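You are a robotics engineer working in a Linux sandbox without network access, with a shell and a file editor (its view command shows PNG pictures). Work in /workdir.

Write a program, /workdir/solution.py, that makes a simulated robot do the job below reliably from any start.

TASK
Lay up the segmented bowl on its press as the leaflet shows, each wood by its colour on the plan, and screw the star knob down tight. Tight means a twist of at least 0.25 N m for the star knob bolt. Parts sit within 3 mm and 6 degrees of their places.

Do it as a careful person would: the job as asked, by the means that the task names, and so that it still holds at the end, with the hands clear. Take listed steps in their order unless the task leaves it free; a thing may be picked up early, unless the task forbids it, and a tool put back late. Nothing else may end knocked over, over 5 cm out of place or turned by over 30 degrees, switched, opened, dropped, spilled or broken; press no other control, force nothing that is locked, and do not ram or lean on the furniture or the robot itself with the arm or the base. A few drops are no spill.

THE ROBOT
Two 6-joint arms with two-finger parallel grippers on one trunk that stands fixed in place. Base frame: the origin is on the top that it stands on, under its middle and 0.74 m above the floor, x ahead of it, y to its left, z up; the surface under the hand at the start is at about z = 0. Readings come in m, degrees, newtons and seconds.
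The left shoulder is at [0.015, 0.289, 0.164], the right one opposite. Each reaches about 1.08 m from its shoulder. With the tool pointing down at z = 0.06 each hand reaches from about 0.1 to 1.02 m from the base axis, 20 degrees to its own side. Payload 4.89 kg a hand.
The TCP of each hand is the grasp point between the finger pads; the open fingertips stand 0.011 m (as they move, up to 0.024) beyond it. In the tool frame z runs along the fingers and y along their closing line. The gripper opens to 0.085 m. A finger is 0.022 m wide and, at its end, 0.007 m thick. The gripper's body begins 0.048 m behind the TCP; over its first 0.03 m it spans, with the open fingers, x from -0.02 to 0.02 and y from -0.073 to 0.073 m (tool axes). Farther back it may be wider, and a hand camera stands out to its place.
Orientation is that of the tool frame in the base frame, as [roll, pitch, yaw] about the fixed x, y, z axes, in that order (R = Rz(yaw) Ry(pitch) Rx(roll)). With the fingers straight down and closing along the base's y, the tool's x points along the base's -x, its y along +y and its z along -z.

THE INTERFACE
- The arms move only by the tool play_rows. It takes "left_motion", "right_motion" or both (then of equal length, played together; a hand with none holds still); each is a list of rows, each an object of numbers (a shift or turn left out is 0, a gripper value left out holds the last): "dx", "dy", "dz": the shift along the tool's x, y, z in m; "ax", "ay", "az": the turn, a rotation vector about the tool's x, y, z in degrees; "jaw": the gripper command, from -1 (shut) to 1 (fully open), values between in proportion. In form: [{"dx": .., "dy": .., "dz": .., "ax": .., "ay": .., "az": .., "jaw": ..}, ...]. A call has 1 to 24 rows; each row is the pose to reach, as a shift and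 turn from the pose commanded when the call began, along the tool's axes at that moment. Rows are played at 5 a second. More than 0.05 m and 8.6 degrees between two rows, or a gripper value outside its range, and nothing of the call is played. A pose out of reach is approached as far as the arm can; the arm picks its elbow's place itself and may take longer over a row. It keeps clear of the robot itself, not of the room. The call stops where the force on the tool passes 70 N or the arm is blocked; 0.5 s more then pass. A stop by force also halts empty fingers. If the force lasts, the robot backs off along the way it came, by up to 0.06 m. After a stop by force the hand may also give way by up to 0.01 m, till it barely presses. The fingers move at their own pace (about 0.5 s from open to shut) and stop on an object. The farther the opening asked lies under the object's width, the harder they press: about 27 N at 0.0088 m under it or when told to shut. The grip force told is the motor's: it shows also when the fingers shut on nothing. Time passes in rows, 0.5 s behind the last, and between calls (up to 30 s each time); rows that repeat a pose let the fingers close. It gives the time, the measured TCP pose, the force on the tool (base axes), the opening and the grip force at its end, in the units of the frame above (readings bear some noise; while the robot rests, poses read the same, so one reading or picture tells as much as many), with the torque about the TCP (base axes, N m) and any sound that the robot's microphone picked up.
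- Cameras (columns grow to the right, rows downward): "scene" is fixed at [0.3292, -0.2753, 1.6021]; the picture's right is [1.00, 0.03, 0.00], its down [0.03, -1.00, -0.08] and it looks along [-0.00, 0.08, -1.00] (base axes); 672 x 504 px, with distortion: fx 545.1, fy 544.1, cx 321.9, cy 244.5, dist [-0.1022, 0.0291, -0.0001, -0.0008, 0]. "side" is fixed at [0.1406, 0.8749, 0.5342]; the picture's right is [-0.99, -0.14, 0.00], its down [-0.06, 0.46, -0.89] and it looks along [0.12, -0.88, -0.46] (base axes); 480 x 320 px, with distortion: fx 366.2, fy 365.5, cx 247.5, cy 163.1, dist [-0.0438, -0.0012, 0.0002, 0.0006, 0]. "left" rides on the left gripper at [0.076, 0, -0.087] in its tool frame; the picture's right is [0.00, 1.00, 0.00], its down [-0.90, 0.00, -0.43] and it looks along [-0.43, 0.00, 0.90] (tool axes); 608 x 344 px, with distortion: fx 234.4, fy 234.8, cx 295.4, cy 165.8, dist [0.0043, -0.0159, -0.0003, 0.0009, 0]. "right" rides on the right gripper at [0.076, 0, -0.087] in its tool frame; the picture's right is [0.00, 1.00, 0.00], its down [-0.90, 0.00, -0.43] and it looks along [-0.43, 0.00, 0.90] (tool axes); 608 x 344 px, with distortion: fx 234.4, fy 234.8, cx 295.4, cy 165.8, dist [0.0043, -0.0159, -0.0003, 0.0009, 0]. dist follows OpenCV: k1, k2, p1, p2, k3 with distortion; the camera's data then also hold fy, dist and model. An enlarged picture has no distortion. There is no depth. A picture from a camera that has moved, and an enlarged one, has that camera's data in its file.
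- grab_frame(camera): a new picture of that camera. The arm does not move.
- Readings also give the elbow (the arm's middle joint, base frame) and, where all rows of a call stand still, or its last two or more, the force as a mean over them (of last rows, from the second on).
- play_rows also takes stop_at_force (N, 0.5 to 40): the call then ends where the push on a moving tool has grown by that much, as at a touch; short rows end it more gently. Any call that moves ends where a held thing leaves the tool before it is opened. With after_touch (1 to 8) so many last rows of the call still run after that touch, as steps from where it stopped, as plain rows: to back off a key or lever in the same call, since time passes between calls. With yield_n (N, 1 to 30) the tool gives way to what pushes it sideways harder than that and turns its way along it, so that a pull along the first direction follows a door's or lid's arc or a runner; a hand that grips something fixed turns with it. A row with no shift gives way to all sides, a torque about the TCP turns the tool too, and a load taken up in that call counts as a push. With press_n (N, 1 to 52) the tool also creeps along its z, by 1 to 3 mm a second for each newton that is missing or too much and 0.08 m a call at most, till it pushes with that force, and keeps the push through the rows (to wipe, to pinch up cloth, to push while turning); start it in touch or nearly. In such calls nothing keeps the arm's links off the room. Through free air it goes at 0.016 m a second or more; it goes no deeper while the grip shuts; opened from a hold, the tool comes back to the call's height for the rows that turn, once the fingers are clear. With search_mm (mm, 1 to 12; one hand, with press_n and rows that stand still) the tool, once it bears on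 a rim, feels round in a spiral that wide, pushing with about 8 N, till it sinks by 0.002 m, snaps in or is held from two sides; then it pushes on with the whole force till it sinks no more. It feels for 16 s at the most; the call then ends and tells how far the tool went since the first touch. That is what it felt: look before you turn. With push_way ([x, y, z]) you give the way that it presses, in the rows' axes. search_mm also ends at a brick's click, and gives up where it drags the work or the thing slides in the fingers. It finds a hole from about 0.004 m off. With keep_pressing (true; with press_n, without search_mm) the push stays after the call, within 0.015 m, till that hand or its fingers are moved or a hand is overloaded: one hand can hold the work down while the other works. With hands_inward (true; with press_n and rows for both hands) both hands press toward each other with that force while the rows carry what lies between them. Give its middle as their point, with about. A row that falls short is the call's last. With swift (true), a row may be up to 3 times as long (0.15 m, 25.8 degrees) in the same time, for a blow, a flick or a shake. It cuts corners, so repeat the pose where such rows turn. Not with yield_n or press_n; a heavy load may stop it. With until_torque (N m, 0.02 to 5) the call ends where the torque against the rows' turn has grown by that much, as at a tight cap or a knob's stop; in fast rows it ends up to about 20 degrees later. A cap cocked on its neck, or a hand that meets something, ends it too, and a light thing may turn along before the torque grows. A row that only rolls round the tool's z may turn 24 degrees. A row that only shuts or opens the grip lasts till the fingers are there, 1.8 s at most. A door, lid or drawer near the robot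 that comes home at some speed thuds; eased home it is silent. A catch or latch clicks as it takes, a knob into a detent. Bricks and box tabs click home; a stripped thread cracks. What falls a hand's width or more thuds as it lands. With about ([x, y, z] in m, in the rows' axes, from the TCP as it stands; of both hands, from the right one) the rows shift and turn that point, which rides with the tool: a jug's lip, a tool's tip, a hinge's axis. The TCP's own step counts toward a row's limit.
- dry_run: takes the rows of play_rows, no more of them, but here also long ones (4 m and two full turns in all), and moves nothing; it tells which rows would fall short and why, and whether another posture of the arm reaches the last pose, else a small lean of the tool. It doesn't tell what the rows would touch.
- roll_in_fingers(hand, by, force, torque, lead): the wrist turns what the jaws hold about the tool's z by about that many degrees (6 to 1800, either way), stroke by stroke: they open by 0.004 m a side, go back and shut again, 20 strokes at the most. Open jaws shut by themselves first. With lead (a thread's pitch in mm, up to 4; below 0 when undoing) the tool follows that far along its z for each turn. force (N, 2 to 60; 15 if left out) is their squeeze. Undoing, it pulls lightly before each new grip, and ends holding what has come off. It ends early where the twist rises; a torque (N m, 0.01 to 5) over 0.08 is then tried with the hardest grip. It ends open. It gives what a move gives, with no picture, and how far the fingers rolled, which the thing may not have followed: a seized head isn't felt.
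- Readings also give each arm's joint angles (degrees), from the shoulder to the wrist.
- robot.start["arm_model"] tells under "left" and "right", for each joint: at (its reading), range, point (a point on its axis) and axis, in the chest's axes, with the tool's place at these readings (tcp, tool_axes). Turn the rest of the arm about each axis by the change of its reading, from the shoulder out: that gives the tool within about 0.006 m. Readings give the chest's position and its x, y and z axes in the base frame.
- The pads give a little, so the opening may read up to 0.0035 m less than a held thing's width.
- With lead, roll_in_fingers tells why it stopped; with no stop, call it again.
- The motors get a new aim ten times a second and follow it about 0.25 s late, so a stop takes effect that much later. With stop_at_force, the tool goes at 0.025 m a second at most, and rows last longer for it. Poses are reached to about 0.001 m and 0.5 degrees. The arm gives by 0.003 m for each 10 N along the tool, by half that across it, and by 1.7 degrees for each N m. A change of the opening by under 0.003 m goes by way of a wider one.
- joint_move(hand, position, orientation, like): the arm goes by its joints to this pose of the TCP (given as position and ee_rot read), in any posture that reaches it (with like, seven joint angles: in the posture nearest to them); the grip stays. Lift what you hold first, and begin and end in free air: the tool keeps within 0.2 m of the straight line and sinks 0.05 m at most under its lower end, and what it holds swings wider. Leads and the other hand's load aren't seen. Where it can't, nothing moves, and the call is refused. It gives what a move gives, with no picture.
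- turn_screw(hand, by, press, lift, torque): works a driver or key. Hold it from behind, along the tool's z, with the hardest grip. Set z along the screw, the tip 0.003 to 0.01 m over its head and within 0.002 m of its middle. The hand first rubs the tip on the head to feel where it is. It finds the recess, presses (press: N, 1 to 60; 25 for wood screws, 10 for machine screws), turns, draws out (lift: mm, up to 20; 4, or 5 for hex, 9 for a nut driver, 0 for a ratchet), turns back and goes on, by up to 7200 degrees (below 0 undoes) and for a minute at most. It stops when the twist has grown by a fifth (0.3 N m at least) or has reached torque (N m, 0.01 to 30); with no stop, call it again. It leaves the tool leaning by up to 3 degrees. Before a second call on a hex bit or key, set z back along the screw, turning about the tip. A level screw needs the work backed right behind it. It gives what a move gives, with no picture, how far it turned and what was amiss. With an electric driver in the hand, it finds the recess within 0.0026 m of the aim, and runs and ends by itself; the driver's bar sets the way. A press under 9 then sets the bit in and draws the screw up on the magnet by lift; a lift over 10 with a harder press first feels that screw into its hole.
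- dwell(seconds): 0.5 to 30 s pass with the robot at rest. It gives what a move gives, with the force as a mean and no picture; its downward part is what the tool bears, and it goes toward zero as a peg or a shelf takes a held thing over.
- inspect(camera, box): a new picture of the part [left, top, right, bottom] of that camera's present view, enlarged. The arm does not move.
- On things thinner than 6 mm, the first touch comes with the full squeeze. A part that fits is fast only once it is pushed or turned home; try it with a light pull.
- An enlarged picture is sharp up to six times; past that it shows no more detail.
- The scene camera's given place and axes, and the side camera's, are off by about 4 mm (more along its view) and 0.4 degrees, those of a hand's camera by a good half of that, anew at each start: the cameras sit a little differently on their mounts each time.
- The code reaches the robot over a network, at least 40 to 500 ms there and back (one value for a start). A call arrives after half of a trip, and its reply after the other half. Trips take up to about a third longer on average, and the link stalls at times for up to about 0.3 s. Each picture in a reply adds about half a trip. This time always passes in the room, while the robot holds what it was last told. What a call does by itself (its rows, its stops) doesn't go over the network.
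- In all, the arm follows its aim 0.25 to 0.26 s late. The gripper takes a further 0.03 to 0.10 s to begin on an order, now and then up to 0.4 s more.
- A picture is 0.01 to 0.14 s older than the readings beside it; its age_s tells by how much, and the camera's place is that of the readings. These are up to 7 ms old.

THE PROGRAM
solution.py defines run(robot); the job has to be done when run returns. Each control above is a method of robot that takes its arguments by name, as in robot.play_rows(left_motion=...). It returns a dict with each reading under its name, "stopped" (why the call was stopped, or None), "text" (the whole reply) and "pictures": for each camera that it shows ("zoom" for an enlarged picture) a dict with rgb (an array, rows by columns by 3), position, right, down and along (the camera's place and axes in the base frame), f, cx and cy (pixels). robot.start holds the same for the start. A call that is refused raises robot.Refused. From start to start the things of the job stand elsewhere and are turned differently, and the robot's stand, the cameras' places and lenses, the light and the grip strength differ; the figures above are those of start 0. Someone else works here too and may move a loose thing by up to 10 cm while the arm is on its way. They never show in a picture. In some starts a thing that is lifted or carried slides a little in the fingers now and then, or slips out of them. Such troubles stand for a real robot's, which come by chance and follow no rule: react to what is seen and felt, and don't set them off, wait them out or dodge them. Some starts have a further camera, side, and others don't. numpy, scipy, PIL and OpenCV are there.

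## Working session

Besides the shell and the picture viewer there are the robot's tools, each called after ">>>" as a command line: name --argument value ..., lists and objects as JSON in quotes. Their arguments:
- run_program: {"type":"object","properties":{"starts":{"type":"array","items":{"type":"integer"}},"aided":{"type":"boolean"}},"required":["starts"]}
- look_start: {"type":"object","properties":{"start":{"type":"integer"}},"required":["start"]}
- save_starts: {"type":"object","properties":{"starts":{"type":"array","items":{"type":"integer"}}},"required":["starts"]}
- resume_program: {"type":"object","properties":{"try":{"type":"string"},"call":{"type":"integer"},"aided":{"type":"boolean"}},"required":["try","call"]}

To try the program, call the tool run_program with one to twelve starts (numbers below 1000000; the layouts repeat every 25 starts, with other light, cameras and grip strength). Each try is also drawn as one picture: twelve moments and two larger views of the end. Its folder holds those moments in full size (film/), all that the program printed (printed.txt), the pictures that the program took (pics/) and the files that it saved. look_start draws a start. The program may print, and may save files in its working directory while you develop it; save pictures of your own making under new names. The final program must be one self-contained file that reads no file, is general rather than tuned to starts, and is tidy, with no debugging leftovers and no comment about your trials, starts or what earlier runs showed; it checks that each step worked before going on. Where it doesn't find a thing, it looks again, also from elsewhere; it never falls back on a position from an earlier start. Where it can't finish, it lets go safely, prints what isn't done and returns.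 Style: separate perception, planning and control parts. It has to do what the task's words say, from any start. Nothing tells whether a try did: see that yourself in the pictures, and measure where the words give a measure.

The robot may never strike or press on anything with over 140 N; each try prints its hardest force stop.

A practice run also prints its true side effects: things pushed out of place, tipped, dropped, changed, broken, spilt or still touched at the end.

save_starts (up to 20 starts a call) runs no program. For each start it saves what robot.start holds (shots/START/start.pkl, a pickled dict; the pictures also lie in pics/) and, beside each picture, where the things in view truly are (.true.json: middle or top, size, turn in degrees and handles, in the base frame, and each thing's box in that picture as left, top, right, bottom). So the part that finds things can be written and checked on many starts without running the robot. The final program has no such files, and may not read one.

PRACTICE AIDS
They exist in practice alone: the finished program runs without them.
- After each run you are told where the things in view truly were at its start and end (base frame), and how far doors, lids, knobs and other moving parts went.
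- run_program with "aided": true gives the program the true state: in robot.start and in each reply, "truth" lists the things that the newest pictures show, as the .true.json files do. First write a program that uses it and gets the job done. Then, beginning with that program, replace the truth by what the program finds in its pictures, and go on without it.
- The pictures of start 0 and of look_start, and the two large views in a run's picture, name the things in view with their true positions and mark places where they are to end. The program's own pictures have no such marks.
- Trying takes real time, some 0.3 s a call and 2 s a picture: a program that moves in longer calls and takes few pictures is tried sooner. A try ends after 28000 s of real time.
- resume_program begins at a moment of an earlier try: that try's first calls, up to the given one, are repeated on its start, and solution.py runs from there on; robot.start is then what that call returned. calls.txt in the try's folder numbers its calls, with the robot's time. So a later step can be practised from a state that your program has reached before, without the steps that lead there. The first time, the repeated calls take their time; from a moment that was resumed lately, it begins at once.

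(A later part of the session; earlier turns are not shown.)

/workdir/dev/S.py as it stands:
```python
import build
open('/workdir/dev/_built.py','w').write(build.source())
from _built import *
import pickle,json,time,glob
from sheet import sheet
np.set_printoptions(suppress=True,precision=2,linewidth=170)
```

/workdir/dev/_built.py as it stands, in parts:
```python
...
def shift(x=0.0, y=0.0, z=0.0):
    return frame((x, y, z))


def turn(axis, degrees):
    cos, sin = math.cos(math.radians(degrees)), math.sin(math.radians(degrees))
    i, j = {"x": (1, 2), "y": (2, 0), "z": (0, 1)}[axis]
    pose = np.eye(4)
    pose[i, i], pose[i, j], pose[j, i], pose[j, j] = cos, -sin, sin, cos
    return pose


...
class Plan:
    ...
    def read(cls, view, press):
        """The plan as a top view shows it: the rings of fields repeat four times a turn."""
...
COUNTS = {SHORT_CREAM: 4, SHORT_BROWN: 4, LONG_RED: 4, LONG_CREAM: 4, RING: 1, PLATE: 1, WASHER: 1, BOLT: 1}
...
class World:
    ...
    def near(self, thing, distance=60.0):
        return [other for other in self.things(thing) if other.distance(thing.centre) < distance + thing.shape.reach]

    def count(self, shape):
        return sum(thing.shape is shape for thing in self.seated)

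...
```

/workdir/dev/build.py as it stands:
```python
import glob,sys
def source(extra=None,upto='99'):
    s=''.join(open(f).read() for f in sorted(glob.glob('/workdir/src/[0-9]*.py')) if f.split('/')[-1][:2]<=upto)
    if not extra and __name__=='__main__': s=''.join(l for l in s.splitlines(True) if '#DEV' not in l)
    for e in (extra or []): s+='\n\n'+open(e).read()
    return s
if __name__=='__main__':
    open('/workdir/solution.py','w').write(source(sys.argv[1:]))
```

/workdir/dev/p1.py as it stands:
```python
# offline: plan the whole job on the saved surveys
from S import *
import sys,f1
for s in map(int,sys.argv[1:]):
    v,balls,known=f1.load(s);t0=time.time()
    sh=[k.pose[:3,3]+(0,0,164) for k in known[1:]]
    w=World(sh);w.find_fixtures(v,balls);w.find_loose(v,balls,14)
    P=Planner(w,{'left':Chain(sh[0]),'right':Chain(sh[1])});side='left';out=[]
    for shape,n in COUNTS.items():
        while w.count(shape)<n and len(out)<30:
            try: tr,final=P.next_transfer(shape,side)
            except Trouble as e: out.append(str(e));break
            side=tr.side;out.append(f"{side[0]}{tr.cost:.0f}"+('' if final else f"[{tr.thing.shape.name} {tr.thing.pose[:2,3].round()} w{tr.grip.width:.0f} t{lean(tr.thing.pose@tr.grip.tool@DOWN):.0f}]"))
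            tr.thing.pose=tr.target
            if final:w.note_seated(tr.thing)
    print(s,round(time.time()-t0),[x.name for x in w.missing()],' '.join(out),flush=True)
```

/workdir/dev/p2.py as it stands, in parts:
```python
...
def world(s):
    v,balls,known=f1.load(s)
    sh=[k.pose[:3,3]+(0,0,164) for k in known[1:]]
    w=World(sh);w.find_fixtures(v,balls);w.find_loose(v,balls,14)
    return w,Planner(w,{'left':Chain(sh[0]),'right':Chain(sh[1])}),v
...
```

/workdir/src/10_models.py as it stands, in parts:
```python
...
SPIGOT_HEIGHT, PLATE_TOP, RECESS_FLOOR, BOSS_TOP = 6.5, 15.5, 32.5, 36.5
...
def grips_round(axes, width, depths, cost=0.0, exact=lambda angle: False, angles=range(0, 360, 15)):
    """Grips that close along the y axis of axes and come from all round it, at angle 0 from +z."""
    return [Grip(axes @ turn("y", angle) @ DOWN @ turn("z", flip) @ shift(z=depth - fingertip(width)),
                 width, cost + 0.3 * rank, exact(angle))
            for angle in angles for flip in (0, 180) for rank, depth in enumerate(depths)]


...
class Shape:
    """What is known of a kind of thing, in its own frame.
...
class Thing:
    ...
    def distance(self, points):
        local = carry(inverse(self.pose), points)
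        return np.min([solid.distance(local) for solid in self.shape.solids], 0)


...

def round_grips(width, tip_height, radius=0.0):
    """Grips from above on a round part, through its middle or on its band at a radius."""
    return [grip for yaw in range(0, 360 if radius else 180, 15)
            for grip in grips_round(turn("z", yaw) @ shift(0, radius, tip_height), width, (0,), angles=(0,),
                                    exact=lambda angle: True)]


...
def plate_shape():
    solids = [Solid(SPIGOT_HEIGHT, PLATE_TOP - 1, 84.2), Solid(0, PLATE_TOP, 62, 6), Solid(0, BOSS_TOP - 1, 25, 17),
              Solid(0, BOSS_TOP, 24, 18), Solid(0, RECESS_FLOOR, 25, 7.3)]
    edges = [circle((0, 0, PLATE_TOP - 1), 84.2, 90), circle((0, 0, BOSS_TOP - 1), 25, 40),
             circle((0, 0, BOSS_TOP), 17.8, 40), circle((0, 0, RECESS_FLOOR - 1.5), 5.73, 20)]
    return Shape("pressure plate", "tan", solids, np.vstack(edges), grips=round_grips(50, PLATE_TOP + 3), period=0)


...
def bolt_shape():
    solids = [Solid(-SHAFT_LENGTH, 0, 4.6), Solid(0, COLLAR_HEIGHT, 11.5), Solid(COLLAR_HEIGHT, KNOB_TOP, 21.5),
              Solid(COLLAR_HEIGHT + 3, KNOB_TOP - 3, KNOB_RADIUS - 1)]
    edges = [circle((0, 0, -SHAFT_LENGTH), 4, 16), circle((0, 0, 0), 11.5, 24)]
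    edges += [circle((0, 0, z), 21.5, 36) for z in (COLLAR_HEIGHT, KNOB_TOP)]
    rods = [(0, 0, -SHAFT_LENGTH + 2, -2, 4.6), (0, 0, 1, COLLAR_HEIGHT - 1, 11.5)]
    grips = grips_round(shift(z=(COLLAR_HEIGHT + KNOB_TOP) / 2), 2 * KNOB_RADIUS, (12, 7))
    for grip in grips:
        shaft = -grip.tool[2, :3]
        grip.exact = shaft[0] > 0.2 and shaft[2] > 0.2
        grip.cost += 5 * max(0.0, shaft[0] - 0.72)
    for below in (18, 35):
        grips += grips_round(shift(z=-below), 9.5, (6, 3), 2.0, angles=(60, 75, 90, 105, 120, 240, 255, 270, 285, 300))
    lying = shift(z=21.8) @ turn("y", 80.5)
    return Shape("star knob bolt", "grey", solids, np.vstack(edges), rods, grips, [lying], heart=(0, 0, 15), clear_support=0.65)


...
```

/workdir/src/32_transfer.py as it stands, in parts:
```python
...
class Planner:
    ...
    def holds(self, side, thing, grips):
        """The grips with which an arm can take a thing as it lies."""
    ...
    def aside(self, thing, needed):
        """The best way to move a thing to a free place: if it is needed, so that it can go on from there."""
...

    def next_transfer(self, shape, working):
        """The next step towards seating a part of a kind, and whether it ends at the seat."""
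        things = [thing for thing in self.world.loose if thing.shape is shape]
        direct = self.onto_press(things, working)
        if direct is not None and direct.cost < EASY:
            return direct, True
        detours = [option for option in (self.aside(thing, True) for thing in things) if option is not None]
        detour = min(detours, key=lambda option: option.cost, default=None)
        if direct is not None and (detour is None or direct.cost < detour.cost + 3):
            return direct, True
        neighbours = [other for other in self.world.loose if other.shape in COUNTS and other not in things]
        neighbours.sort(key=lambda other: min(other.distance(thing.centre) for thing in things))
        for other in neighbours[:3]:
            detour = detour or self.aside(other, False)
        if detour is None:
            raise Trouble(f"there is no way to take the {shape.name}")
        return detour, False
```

View /workdir/dev/a.png

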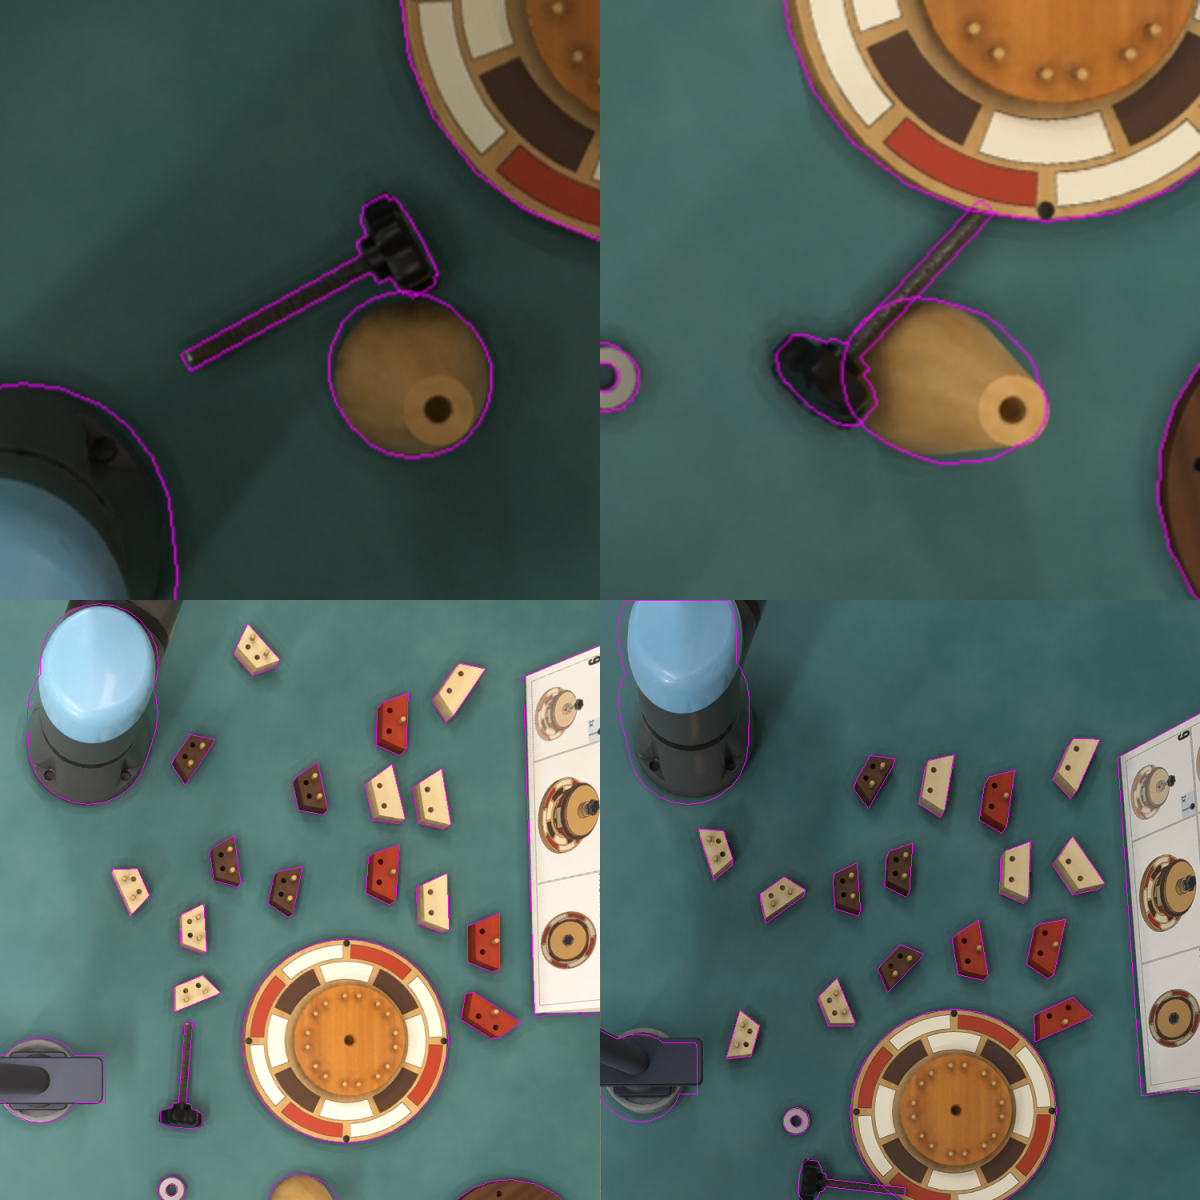

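```bash
cd /workdir/src; python - <<'E'
import re
def sub(f,a,b):
    s=open(f).read(); assert s.count(a)==1,(f,a,s.count(a)); open(f,'w').write(s.replace(a,b))
sub('10_models.py','''def round_grips(width, tip_height, radius=0.0):
    """Grips from above on a round part, through its middle or on its band at a radius."""
    return [grip for yaw in range(0, 360 if radius else 180, 15)
            for grip in grips_round(turn("z", yaw) @ shift(0, radius, tip_height), width, (0,), angles=(0,),
                                    exact=lambda angle: True)]
''','''def round_grips(width, tip_height, radius=0.0, angles=(0,), cost=0.0):
    """Grips from above on a round part, through its middle or on its band at a radius."""
    return [grip for yaw in range(0, 360 if radius else 180, 15)
            for grip in grips_round(turn("z", yaw) @ shift(0, radius, tip_height), width, (0,), cost,
                                    lambda angle: True, angles)]
''')
sub('10_models.py','''    return Shape("pressure plate", "tan", solids, np.vstack(edges), grips=round_grips(50, PLATE_TOP + 3), period=0)''',
'''    grips = round_grips(50, PLATE_TOP + 3) + round_grips(50, PLATE_TOP + 5, angles=(-15, 15), cost=1.0)
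    grips += round_grips(50, PLATE_TOP + 7.5, angles=(-30, 30), cost=2.0)
    return Shape("pressure plate", "tan", solids, np.vstack(edges), grips=grips, period=0)''')
sub('10_models.py','''    for below in (18, 35):
        grips += grips_round(shift(z=-below), 9.5, (6, 3), 2.0, angles=(60, 75, 90, 105, 120, 240, 255, 270, 285, 300))''',
'''    for below in (18, 35, 52, 70):
        grips += grips_round(shift(z=-below), 9.5, (6, 3), 1.5 + below / 30,
                             angles=(*range(60, 121, 15), *range(240, 301, 15)))''')
sub('32_transfer.py','''        neighbours = [other for other in self.world.loose if other.shape in COUNTS and other not in things]
        neighbours.sort(key=lambda other: min(other.distance(thing.centre) for thing in things))
        for other in neighbours[:3]:
            detour = detour or self.aside(other, False)
        if detour is None:
''','''        for other in self.blockers(things) if detour is None else ():
            detour = detour or self.aside(other, False)
        if detour is None:
''')
sub('32_transfer.py','''    def next_transfer(self''','''    def blockers(self, things):
        """The parts without which one of some things could be taken."""
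        loose, found = self.world.loose, []
        for thing in things:
            for other in self.world.near(thing, 90):
                if other in loose and other.shape in COUNTS:
                    self.world.loose = [kept for kept in loose if kept is not other]
                    if any(self.holds(side, thing, thing.shape.grips) for side in self.chains):
                        found.append(other)
                    self.world.loose = loose
        return found

    def next_transfer(self''')
E
cd ../dev; (python p1.py 3 7 5 19 15 4 > o1.txt &  python p1.py 0 2 9 10 11 12 > o2.txt; wait); cat o1.txt o2.txt
```

```text
3 27 [] l3 l4 l4 r4 r4 r4 r4 r4 r4 r5 r6 r4 r4 r4 r4 r5 r6 r4 r6 r5
7 27 [] l4 l4 r4 r5 r4 r4 r4 r6 r4 r4 r4 l4 l4 l4 l4 l4 l6 l6 l6 l6
5 33 [] l4 l4 r4 r5[short cream segment [94. 30.] w28 t30] r4 r4 r4 r4 r4 r3 r4 r4 l4 l4 l4 l4 l4 l6 l4 l6 r9[star knob bolt [ 275. -243.] w10 t9] r8
19 24 [] l3 l3 r4 r5 r4 r4 r4 l5 l3 l3 l4 l4 l4 l4 l4 l4 l6 l4 l6 r8
15 31 [] l3 l4 l5 r5 r4 r4 r4 r5 r4 r4 r4 r6 r4 r4 r4 r5 r6 r3 r9[washer [ 188. -487.] w32 t30] r8 l9[star knob bolt [ 231. -282.] w10 t9] r6
4 26 [] l3 l4 r4 r5 r4 r4 r4 r3[short brown segment [288. 373.] w28 t0] r5 r3 r4 r4 r5 r4 r4 r4 l4 l6 l3 l6 l6
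0 27 [] l3 l4 l4 r5 r4 r4 r4 r4 r4 r4 r4 r4 r4 r4 r4 r5 r6 r4 r6 r5
2 30 [] l4 l4 l4 r4 r4 r4 r4 r5[short brown segment [193. 379.] w28 t15] r5 r3 r4 r4 r5 r4 r4 r4 r5 r6 r4 r6 r7
9 27 [] l3 l3 l4 r4 r4 r4 r5 r6 r3 r4 r4 l4 l4 l4 l6 l4 l6 l3 l6 r9[star knob bolt [ 280. -144.] w10 t5] r6
10 27 [] l4 l4 l4 r4 r4 r4 r4 r5 r3 r4 r4 r5 r4 r4 r4 l4 l6 l3 l6 l7
11 31 [] l4 l4 r3 l5[short cream segment [264. 529.] w28 t15] l5 l4 l4 r4 r6[short brown segment [186. 402.] w59 t15] r4 r3 r4 r4 l4 l3 l4 l4 l4 l6 l3 l6 l5
12 23 [] l3 l4 r4 r4 r4 r4 r4 r5 r4 r4 r4 r8 r4 r4 r4 l4 l6 r2 r6 l7
```

```bash
cd /workdir/dev; python build.py hooks.py; python -c "import ast;ast.parse(open('../solution.py').read())"
```

```text
(no output)
```

>>> run_program --starts '[0,5,15,7]'

```text
start 0: the program ran to its end; ended at 1389 s after 867 calls; force stops 0; side effects: none; picture: runs/016_start0/film.png
truly, at the start (base frame, m): short cream segment middle [0.178, -0.009, 0.016], turned 112.0 degrees; short brown segment middle [0.255, 0.13, 0.016], turned -74.0 degrees; short cream segment middle [0.098, 0.287, 0.016], turned 166.0 degrees; short brown segment middle [0.324, 0.161, 0.016], turned -68.0 degrees; short cream segment middle [0.139, 0.142, 0.016], turned -157.0 degrees; short brown segment middle [0.35, 0.021, 0.016], turned -90.0 degrees; short cream segment middle [0.282, 0.047, 0.016], turned -65.0 degrees; short brown segment middle [0.326, 0.38, 0.016], turned 97.0 degrees; long red segment middle [0.426, 0.053, 0.016], turned -95.0 degrees; long cream segment middle [0.545, 0.101, 0.011], turned -70.0 degrees; long red segment middle [0.421, 0.236, 0.016], turned -90.0 degrees; long cream segment middle [0.327, 0.247, 0.011], turned -116.0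 degrees; long red segment middle [0.555, -0.062, 0.016], turned -82.0 degrees; long cream segment middle [0.47, 0.147, 0.011], turned -91.0 degrees; long red segment middle [0.497, 0.008, 0.016], turned -77.0 degrees; long cream segment middle [0.54, 0.236, 0.011], turned -44.0 degrees
truly, at the end (base frame, m): short cream segment middle [0.322, -0.15, 0.047], turned 90.0 degrees; short brown segment middle [0.421, -0.109, 0.047], turned -46.0 degrees; short cream segment middle [0.38, -0.092, 0.047], turned 1.0 degrees; short brown segment middle [0.339, -0.191, 0.048], turned 135.0 degrees; short cream segment middle [0.38, -0.208, 0.048], turned 179.0 degrees; short brown segment middle [0.421, -0.191, 0.048], turned -135.0 degrees; short cream segment middle [0.438, -0.15, 0.047], turned -89.0 degrees; short brown segment middle [0.339, -0.109, 0.047], turned 45.0 degrees; long red segment middle [0.445, -0.176, 0.069], turned -112.0 degrees; long cream segment middle [0.445, -0.123, 0.065], turned -68.0 degrees; long red segment middle [0.354, -0.215, 0.069], turned 159.0 degrees; long cream segment middle [0.316, -0.177, 0.065], turned 113.0 degrees; long red segment middle [0.407, -0.085, 0.069], turned -23.0 degrees; long cream segment middle [0.407, -0.215, 0.065], turned -157.0 degrees; long red segment middle [0.316, -0.123, 0.069], turned 67.0 degrees; long cream segment middle [0.353, -0.086, 0.065], turned 22.0 degrees

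start 5: the program ran to its end; ended at 902 s after 536 calls; force stops 0; side effects: none; picture: runs/016_start5/film.png
truly, at the start (base frame, m): short cream segment middle [0.1, 0.03, 0.016], turned 57.0 degrees; short brown segment middle [0.313, 0.259, 0.016], turned -76.0 degrees; short cream segment middle [0.086, 0.229, 0.016], turned 160.0 degrees; short brown segment middle [0.376, 0.248, 0.016], turned -91.0 degrees; short cream segment middle [0.261, 0.184, 0.016], turned 177.0 degrees; short brown segment middle [0.363, 0.16, 0.016], turned -107.0 degrees; short cream segment middle [0.262, 0.122, 0.016], turned 147.0 degrees; short brown segment middle [0.238, 0.399, 0.016], turned -123.0 degrees; long red segment middle [0.436, 0.13, 0.016], turned -99.0 degrees; long cream segment middle [0.54, 0.268, 0.011], turned 123.0 degrees; long red segment middle [0.42, 0.444, 0.016], turned 70.0 degrees; long cream segment middle [0.348, 0.368, 0.011], turned -109.0 degrees; long red segment middle [0.556, 0.151, 0.016], turned 95.0 degrees; long cream segment middle [0.441, 0.242, 0.011], turned -115.0 degrees; long red segment middle [0.577, 0.054, 0.016], turned -90.0 degrees; long cream segment middle [0.443, 0.35, 0.011], turned 92.0 degrees
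truly, at the end (base frame, m): short cream segment middle [0.438, -0.05, 0.047], turned -89.0 degrees; short brown segment middle [0.421, -0.009, 0.047], turned -45.0 degrees; short cream segment middle [0.38, 0.008, 0.047], turned 0.0 degrees; short brown segment middle [0.339, -0.009, 0.047], turned 45.0 degrees; short cream segment middle [0.38, -0.108, 0.047], turned 180.0 degrees; short brown segment middle [0.421, -0.091, 0.047], turned -135.0 degrees; short cream segment middle [0.322, -0.05, 0.047], turned 90.0 degrees; short brown segment middle [0.339, -0.091, 0.047], turned 135.0 degrees; long red segment middle [0.445, -0.077, 0.069], turned -113.0 degrees; long cream segment middle [0.315, -0.076, 0.065], turned 112.0 degrees; long red segment middle [0.353, -0.114, 0.069], turned 157.0 degrees; long cream segment middle [0.445, -0.023, 0.065], turned -67.0 degrees; long red segment middle [0.315, -0.023, 0.069], turned 67.0 degrees; long cream segment middle [0.407, -0.115, 0.065], turned -157.0 degrees; long red segment middle [0.407, 0.015, 0.069], turned -23.0 degrees; long cream segment middle [0.353, 0.014, 0.065], turned 23.0 degrees

start 15: the program ran to its end; ended at 252 s after 102 calls; force stops 0; side effects: none; picture: runs/016_start15/film.png
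truly, at the start (base frame, m): short cream segment middle [0.209, -0.074, 0.016], turned 114.0 degrees; short brown segment middle [0.268, 0.203, 0.016], turned -84.0 degrees; short cream segment middle [0.162, 0.3, 0.016], turned 44.0 degrees; short brown segment middle [0.327, 0.157, 0.016], turned -77.0 degrees; short cream segment middle [0.067, 0.093, 0.016], turned -160.0 degrees; short brown segment middle [0.379, 0.045, 0.016], turned -112.0 degrees; short cream segment middle [0.28, 0.06, 0.016], turned -69.0 degrees; short brown segment middle [0.312, 0.37, 0.016], turned -70.0 degrees; long red segment middle [0.525, -0.059, 0.016], turned -62.0 degrees; long cream segment middle [0.512, 0.16, 0.011], turned -75.0 degrees; long red segment middle [0.43, 0.274, 0.016], turned 78.0 degrees; long cream segment middle [0.37, 0.245, 0.011], turned -102.0 degrees; long red segment middle [0.579, 0.09, 0.016], turned 103.0 degrees; long cream segment middle [0.441, 0.136, 0.011], turned -91.0 degrees; long red segment middle [0.471, 0.041, 0.016], turned -76.0 degrees; long cream segment middle [0.448, 0.385, 0.011], turned -105.0 degrees
truly, at the end (base frame, m): short cream segment middle [0.209, -0.074, 0.016], turned 114.0 degrees; short brown segment middle [0.268, 0.203, 0.016], turned -84.0 degrees; short cream segment middle [0.162, 0.3, 0.016], turned 44.0 degrees; short brown segment middle [0.327, 0.157, 0.016], turned -77.0 degrees; short cream segment middle [0.067, 0.093, 0.016], turned -160.0 degrees; short brown segment middle [0.379, 0.045, 0.016], turned -112.0 degrees; short cream segment middle [0.28, 0.06, 0.016], turned -69.0 degrees; short brown segment middle [0.312, 0.37, 0.016], turned -70.0 degrees; long red segment middle [0.525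, -0.059, 0.016], turned -62.0 degrees; long cream segment middle [0.512, 0.16, 0.011], turned -75.0 degrees; long red segment middle [0.43, 0.274, 0.016], turned 78.0 degrees; long cream segment middle [0.37, 0.245, 0.011], turned -102.0 degrees; long red segment middle [0.579, 0.09, 0.016], turned 103.0 degrees; long cream segment middle [0.441, 0.136, 0.011], turned -91.0 degrees; long red segment middle [0.471, 0.041, 0.016], turned -76.0 degrees; long cream segment middle [0.448, 0.385, 0.011], turned -105.0 degrees

start 7: the program ran to its end; ended at 1586 s after 963 calls; force stops 2, the hardest at 70 N; side effects: none; picture: runs/016_start7/film.png
truly, at the start (base frame, m): short cream segment middle [0.168, 0.036, 0.016], turned 123.0 degrees; short brown segment middle [0.183, 0.209, 0.016], turned -116.0 degrees; short cream segment middle [0.195, 0.368, 0.016], turned 170.0 degrees; short brown segment middle [0.309, 0.198, 0.016], turned -169.0 degrees; short cream segment middle [0.096, 0.284, 0.016], turned 148.0 degrees; short brown segment middle [0.331, 0.117, 0.016], turned -90.0 degrees; short cream segment middle [0.255, 0.081, 0.016], turned -116.0 degrees; short brown segment middle [0.274, 0.283, 0.016], turned -87.0 degrees; long red segment middle [0.385, 0.107, 0.016], turned -98.0 degrees; long cream segment middle [0.442, 0.167, 0.011], turned -90.0 degrees; long red segment middle [0.4, 0.422, 0.016], turned 143.0 degrees; long cream segment middle [0.347, 0.303, 0.011], turned 49.0 degrees; long red segment middle [0.511, 0.164, 0.016], turned 143.0 degrees; long cream segment middle [0.378, 0.196, 0.011], turned -89.0 degrees; long red segment middle [0.513, 0.052, 0.016], turned -61.0 degrees; long cream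 segment middle [0.448, 0.302, 0.011], turned -103.0 degrees
truly, at the end (base frame, m): short cream segment middle [0.272, -0.1, 0.048], turned 90.0 degrees; short brown segment middle [0.371, -0.141, 0.047], turned -134.0 degrees; short cream segment middle [0.33, -0.158, 0.047], turned 179.0 degrees; short brown segment middle [0.289, -0.141, 0.048], turned 134.0 degrees; short cream segment middle [0.33, -0.042, 0.047], turned 0.0 degrees; short brown segment middle [0.371, -0.059, 0.047], turned -45.0 degrees; short cream segment middle [0.388, -0.1, 0.047], turned -88.0 degrees; short brown segment middle [0.289, -0.059, 0.048], turned 44.0 degrees; long red segment middle [0.395, -0.127, 0.069], turned -113.0 degrees; long cream segment middle [0.394, -0.073, 0.065], turned -68.0 degrees; long red segment middle [0.303, -0.165, 0.069], turned 158.0 degrees; long cream segment middle [0.304, -0.036, 0.065], turned 22.0 degrees; long red segment middle [0.265, -0.073, 0.069], turned 67.0 degrees; long cream segment middle [0.265, -0.127, 0.065], turned 112.0 degrees; long red segment middle [0.357, -0.035, 0.069], turned -22.0 degrees; long cream segment middle [0.357, -0.166, 0.065], turned -157.0 degrees
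```

```bash
cd /workdir/runs; for s in 0 5 15 7; do echo "#### $s"; grep -E "trouble|^==|END|done|knob gap|twists|Trace|Error" 016_start$s/log.txt | cut -c1-170; done
```

```text
#### 0
== short cream segment left True [178.56  -9.96   0.  ] 6.0 3.5 0 28
== short cream segment left True [282.24  47.12   0.  ] 6.0 3.6 0 28
== short cream segment left True [140.02 141.34   0.  ] 6.0 3.8 0 28
== short cream segment right True [ 98.54 284.76   0.  ] 4.5 6.9 0 28
trouble: the right hand did not get to its place: it fell short
== short cream segment right True [ 99.28 284.6    0.  ] 4.5 7.1 0 28
trouble: the right hand did not get to its place: it fell short
== short cream segment right False [ 99.28 284.6    0.  ] 6.0 4.0 15 28
trouble: the right hand did not get to its place: it fell short
== short cream segment right False [ 99.28 284.6    0.  ] 6.0 4.0 15 28
trouble: the right hand did not get to its place: it fell short
== short cream segment right False [ 99.28 284.6    0.  ] 6.0 4.9 30 28
== short cream segment right True [239.44 300.09   0.44] 6.0 4.2 0 28
== short brown segment right True [350.82  21.18   0.  ] 6.0 3.7 0 28
== short brown segment right True [255.75 129.12   0.  ] 6.0 3.9 0 28
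== short brown segment right True [326.07 377.69   0.  ] 6.0 4.3 0 28
== short brown segment right True [325.08 159.82   0.  ] 6.0 4.5 0 28
== long red segment right True [426.09  51.88   0.  ] 6.0 3.5 0 30
== long red segment right True [554.83 -61.02   0.  ] 6.0 3.6 0 30
== long red segment right True [496.4   8.3   0. ] 6.0 4.1 0 30
== long red segment right True [420.15 235.09   0.  ] 6.0 4.3 0 30
== long cream segment right True [543.54 100.45   0.  ] 6.0 3.6 0 30
trouble: the long cream segment is not where it was
== long cream segment left True [558.44  39.87   0.  ] 6.0 3.4 0 30
== long cream segment left True [470.05 146.14   0.  ] 6.0 3.8 0 30
== long cream segment left True [539.57 235.52   0.  ] 6.0 3.9 0 30
== long cream segment left True [327.04 245.45   0.  ] 6.0 4.1 0 30
== rim ring right True [ 526.27 -457.29    0.  ] 6.0 5.4 0 29.5
== pressure plate right True [ 238.09 -578.42    0.  ] 6.0 4.0 0 50
== washer right True [ 160.68 -111.62    0.  ] 6.0 6.4 0 32
== star knob bolt right True [ 106.99 -211.86   21.8 ] 6.0 5.1 35 52.6
trouble: the star knob bolt is not where it was
== star knob bolt left True [ 106.99 -211.85   21.8 ] 6.0 5.9 20 52.6
knob gap 5.222404019693357
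turned -402.4999999999999 knob gap 3.722404019693357
trouble: the star knob is not down tight; its collar stands 3.7 mm above the washer
knob gap 3.722404019693357
twists [0.46 0.41 0.33 0.42 0.53 0.52 0.42 0.5  0.56]
turned 1492.8000000000002 knob gap -2.6775959803066485
done
END real 1592 cpu 120
#### 5
== short cream segment left True [262.25 122.23   0.  ] 6.0 3.6 0 28
== short cream segment left True [260.98 185.37   0.  ] 6.0 3.7 0 28
== short cream segment right True [ 86.13 229.95   0.  ] 6.0 4.0 0 28
== short cream segment right False [99.97 30.62  0.  ] 6.0 4.3 15 28
== short cream segment right True [239.58 118.75   0.62] 6.0 3.8 0 28
== short brown segment right True [363.71 161.17   0.  ] 6.0 3.6 0 28
== short brown segment right True [313.92 260.6    0.  ] 6.0 3.8 0 28
== short brown segment right True [377.12 249.04   0.  ] 6.0 4.3 0 28
== short brown segment right True [239.27 401.34   0.  ] 6.0 4.4 0 28
== long red segment right True [435.87 130.91   0.  ] 6.0 3.5 0 30
== long red segment right True [577.31  53.62   0.  ] 6.0 3.6 0 30
== long red segment right True [556.13 151.2    0.  ] 6.0 3.7 0 30
== long red segment left True [420.6  445.59   0.  ] 6.0 4.4 0 30
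== long cream segment left True [540.33 268.99   0.  ] 6.0 3.6 0 30
== long cream segment left True [441.44 242.78   0.  ] 6.0 3.6 0 30
== long cream segment left True [443.84 351.76   0.  ] 6.0 3.6 0 30
== long cream segment left True [348.74 369.15   0.  ] 6.0 4.1 0 30
== rim ring left True [ 536.83 -307.46    0.  ] 6.0 5.7 0 29.5
== pressure plate left True [ 257.25 -479.72    0.  ] 6.0 4.4 15 50
== washer left True [ 165.41 -255.39    0.  ] 6.0 6.3 0 32
trouble: the washer does not sit in its place
trouble: no washer is in sight
trouble: no washer is in sight
trouble: no washer is in sight
trouble: no washer is in sight
trouble: no washer is in sight
trouble: no washer is in sight
trouble: no washer is in sight
trouble: no washer is in sight
not done
END real 1094 cpu 84
#### 15
trouble: the right arm finds no free way
trouble: the right arm finds no free way
trouble: the right arm finds no free way
trouble: the right arm finds no free way
trouble: the right arm finds no free way
trouble: the right arm finds no free way
trouble: the right arm finds no free way
trouble: the right arm finds no free way
trouble: the right arm finds no free way
not done
END real 382 cpu 160
#### 7
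== short cream segment left True [166.83  37.47   0.  ] 6.0 3.5 0 28
trouble: the left arm stopped on its way: stopped in row 6 (left hand): the held thing left the tool; the commanded pose is now the measured one
== short cream segment left True [190.09   5.93   0.  ] 6.0 3.4 0 28
== short cream segment left True [255.23  81.94   0.  ] 6.0 3.6 0 28
== short cream segment right True [ 95.33 285.27   0.  ] 6.0 4.2 0 28
trouble: the right hand did not get to its place: it fell short
== short cream segment right True [194.04 370.16   0.  ] 6.0 5.1 0 28
trouble: the right arm stopped on its way: stopped in row 9 (right hand): the force on the tool passed its limit at 70 N (the readings are from after the stop); the comma
== short cream segment right False [194.04 370.16   0.  ] 6.0 4.0 15 28
trouble: the right arm stopped on its way: stopped in row 9 (right hand): the force on the tool passed its limit at 70 N (the readings are from after the stop); the comma
== short cream segment right False [ 95.33 285.27   0.  ] 6.0 4.2 15 28
== short cream segment right True [239.22  90.32   1.24] 6.0 3.9 0 28
== short cream segment right False [194.04 370.16   0.  ] 6.0 5.0 30 28
== short cream segment right True [242.48 389.6    1.02] 6.0 4.6 0 28
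== short brown segment right True [182.19 210.26   0.  ] 6.0 3.9 0 28
== short brown segment right True [331.24 118.46   0.  ] 6.0 4.1 0 28
== short brown segment right True [308.54 200.39   0.  ] 6.0 4.2 0 28
== short brown segment right True [273.99 286.26   0.  ] 6.0 5.4 0 28
== long red segment right True [513.85  54.3    0.  ] 6.0 3.6 0 30
== long red segment right True [385.53 108.59   0.  ] 6.0 3.6 0 30
== long red segment right True [511.87 166.82   0.  ] 6.0 4.1 0 30
== long red segment left True [399.35 425.44   0.  ] 6.0 4.2 0 30
== long cream segment left True [443.3 169.9   0. ] 6.0 3.7 0 30
== long cream segment left True [449.25 304.65   0.  ] 6.0 3.7 0 30
trouble: the left arm stopped on its way: stopped in row 1 (left hand): the held thing left the tool; the commanded pose is now the measured one
== long cream segment left True [462.13 308.61   0.  ] 6.0 3.7 0 30
== long cream segment left True [347.19 306.63   0.  ] 6.0 3.8 0 30
== long cream segment left True [378.9  198.63   0.  ] 6.0 4.1 0 30
trouble: the long cream segment is not where it was
== long cream segment left True [342.24 263.04   0.  ] 6.0 4.1 0 30
== rim ring left True [ 602.19 -328.27    0.  ] 6.0 5.8 0 29.5
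trouble: the rim ring is not seen in the hand
== rim ring right True [ 482.79 -331.25    0.  ] 6.0 5.5 0 29.5
== pressure plate right True [ 239.97 -542.5     0.  ] 6.0 4.4 15 50
== washer right True [  80.8  -100.49    0.  ] 6.0 6.4 0 32
trouble: the washer is not where it was
== washer left True [  80.8  -100.49    0.  ] 6.0 6.3 0 32
trouble: the washer is not where it was
== washer left True [  80.8  -100.49    0.  ] 6.0 6.3 0 32
trouble: the washer is not where it was
== washer left True [  80.8  -100.49    0.  ] 6.0 6.3 0 32
== star knob bolt left True [ 187.78 -227.31   21.8 ] 6.0 6.1 20 52.6
knob gap 5.964228740534367
turned -405.69999999999993 knob gap 3.9642287405343666
trouble: the star knob is not down tight; its collar stands 4.0 mm above the washer
knob gap 4.264228740534378
twists [0.47 0.49 0.58 0.62 0.69]
turned 1481.2000000000003 knob gap -1.9357712594656107
done
END real 1804 cpu 162
```

```bash
cd /workdir/runs; grep -n -B7 -m2 "fell short" 016_start0/log.txt | cut -c1-520 | head -30; echo; grep -B12 "turned -402" 016_start0/log.txt | cut -c1-420; echo; head -5 016_start15/log.txt | cut -c1-300; head -8 016_start15/calls.txt | cut -c1-300; echo; grep -B4 "passed its limit.*comma$" 016_start7/log.txt | cut -c1-500;  grep -B4 "trouble: the right arm stopped" 016_start7/log.txt | cut -c1-600
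```

```text
33-lowered [ 0.57  0.15  0.6   0.17 -0.04 -0.4 ] [-0.8  0.9  4.5]
34-   fit15 call113 short cream segment sup 1.00 moved [-0.31  0.11 -0.03 -0.1   0.09  0.07] at [ 379.96 -208.14   32.96]
35-SEATED [ 0.27  0.26  0.57  0.07  0.04 -0.34]
36--- transfer_next after call 113 t=199.9 real=225 cpu=32
37-== short cream segment right True [ 98.54 284.76   0.  ] 4.5 6.9 0 28
38-   fit16 call122 short cream segment sup 1.00 moved [ 0.44 -2.36  0.73  0.   -0.01  0.17] at [ 98.68 287.16   0.73]
39-   fit17 call126 short cream segment sup 1.00 moved [ 0.24  0.18 -0.09 -0.06  0.09  0.13] at [ 98.41 287.04   0.65]
40:trouble: the right hand did not get to its place: it fell short
41--- recover after call 127 t=243.6 real=254 cpu=33
42-   survey 142 missing [] low []
43--- transfer_next after call 142 t=267.6 real=284 cpu=41
44-== short cream segment right True [ 99.28 284.6    0.  ] 4.5 7.1 0 28
45-   fit18 call147 short cream segment sup 1.00 moved [ 1.46 -2.35  0.74 -0.    0.02  0.17] at [ 98.43 287.24   0.74]
46-   fit19 call149 short cream segment sup 1.00 moved [ 0.08 -0.09  0.02 -0.03 -0.01 -0.03] at [ 98.38 287.35   0.76]
47:trouble: the right hand did not get to its place: it fell short

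-- transfer_next after call 630 t=1006.1 real=1187 cpu=115
== star knob bolt left True [ 106.99 -211.85   21.8 ] 6.0 5.9 20 52.6
   fit110 call635 star knob bolt sup 0.91 moved [ 0.16  1.56  0.11 -0.13 -0.39  0.01] at [ 105.43 -211.77   21.66]
   fit111 call638 star knob bolt sup 0.87 moved [ 1.   -0.05 -0.28 -0.03  1.9  -0.03] at [ 105.48 -211.88   20.63]
   fit112 call645 star knob bolt sup 0.86 moved [-0.72  0.09  0.33 -0.12 -0.65  0.04] at [ 378.63 -148.81  251.53]
   fit113 call647 star knob bolt sup 0.86 moved [-0.68  0.05 -0.   -0.03 -0.05  0.02] at [ 379.19 -149.69  236.31]
   [654 t=1055.1] play_rows [3] {'stop_at_force': 10} -> stopped in row 3 (left hand): FORCE
lowered [ 0.68  0.1   6.56 -0.15 -0.1  -0.05] [ 0.4  0.1 -0.3]
-- tighten after call 656 t=1057.8 real=1242 cpu=116
   [660 t=1066.8] play_rows [1] {'stop_at_force': 4} -> stopped in row 1 (left hand): FORCE
knob gap 5.222404019693357
   [770 t=1208.7] play_rows [1] {'stop_at_force': 4} -> stopped in row 1 (left hand): FORCE
turned -402.4999999999999 knob gap 3.722404019693357

   plan 1 [ 374.53 -149.15    0.      0.      0.      0.02] -22.5 cam [0. 0. 0. 0. 0. 0.] 1.0
   survey 14 missing [] low []
trouble: the right arm finds no free way
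   plan 1 [ 374.53 -149.15    0.      0.      0.      0.02] -22.5 cam [0. 0. 0. 0. 0. 0.] 1.0
   survey 25 missing [] low []
1 5.9 s play_rows
2 11.8 s play_rows
3 16.4 s play_rows
4 21.5 s play_rows
5 26.2 s play_rows
6 26.7 s inspect
7 27.3 s inspect
8 28.0 s inspect

   survey 142 missing [] low []
-- transfer_next after call 142 t=294.0 real=321 cpu=52
== short cream segment right True [194.04 370.16   0.  ] 6.0 5.1 0 28
   [145 t=316.5] play_rows [21] {} -> stops so far: 1, the hardest at 70 N | stopped in row 9 (right hand): the force on the tool passed its limit at 70 N (the readings are from after the stop); the commanded pose is now the measured one
trouble: the right arm stopped on its way: stopped in row 9 (right hand): the force on the tool passed its limit at 70 N (the readings are from after the stop); the commanded pose is now the measured one
--
   survey 158 missing [] low []
-- transfer_next after call 158 t=329.6 real=357 cpu=61
== short cream segment right False [194.04 370.16   0.  ] 6.0 4.0 15 28
   [161 t=360.4] play_rows [21] {} -> stops so far: 2, the hardest at 70 N | stopped in row 9 (right hand): the force on the tool passed its limit at 70 N (the readings are from after the stop); the commanded pose is now the measured one
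trouble: the right arm stopped on its way: stopped in row 9 (right hand): the force on the tool passed its limit at 70 N (the readings are from after the stop); the commanded pose is now the measured one
```

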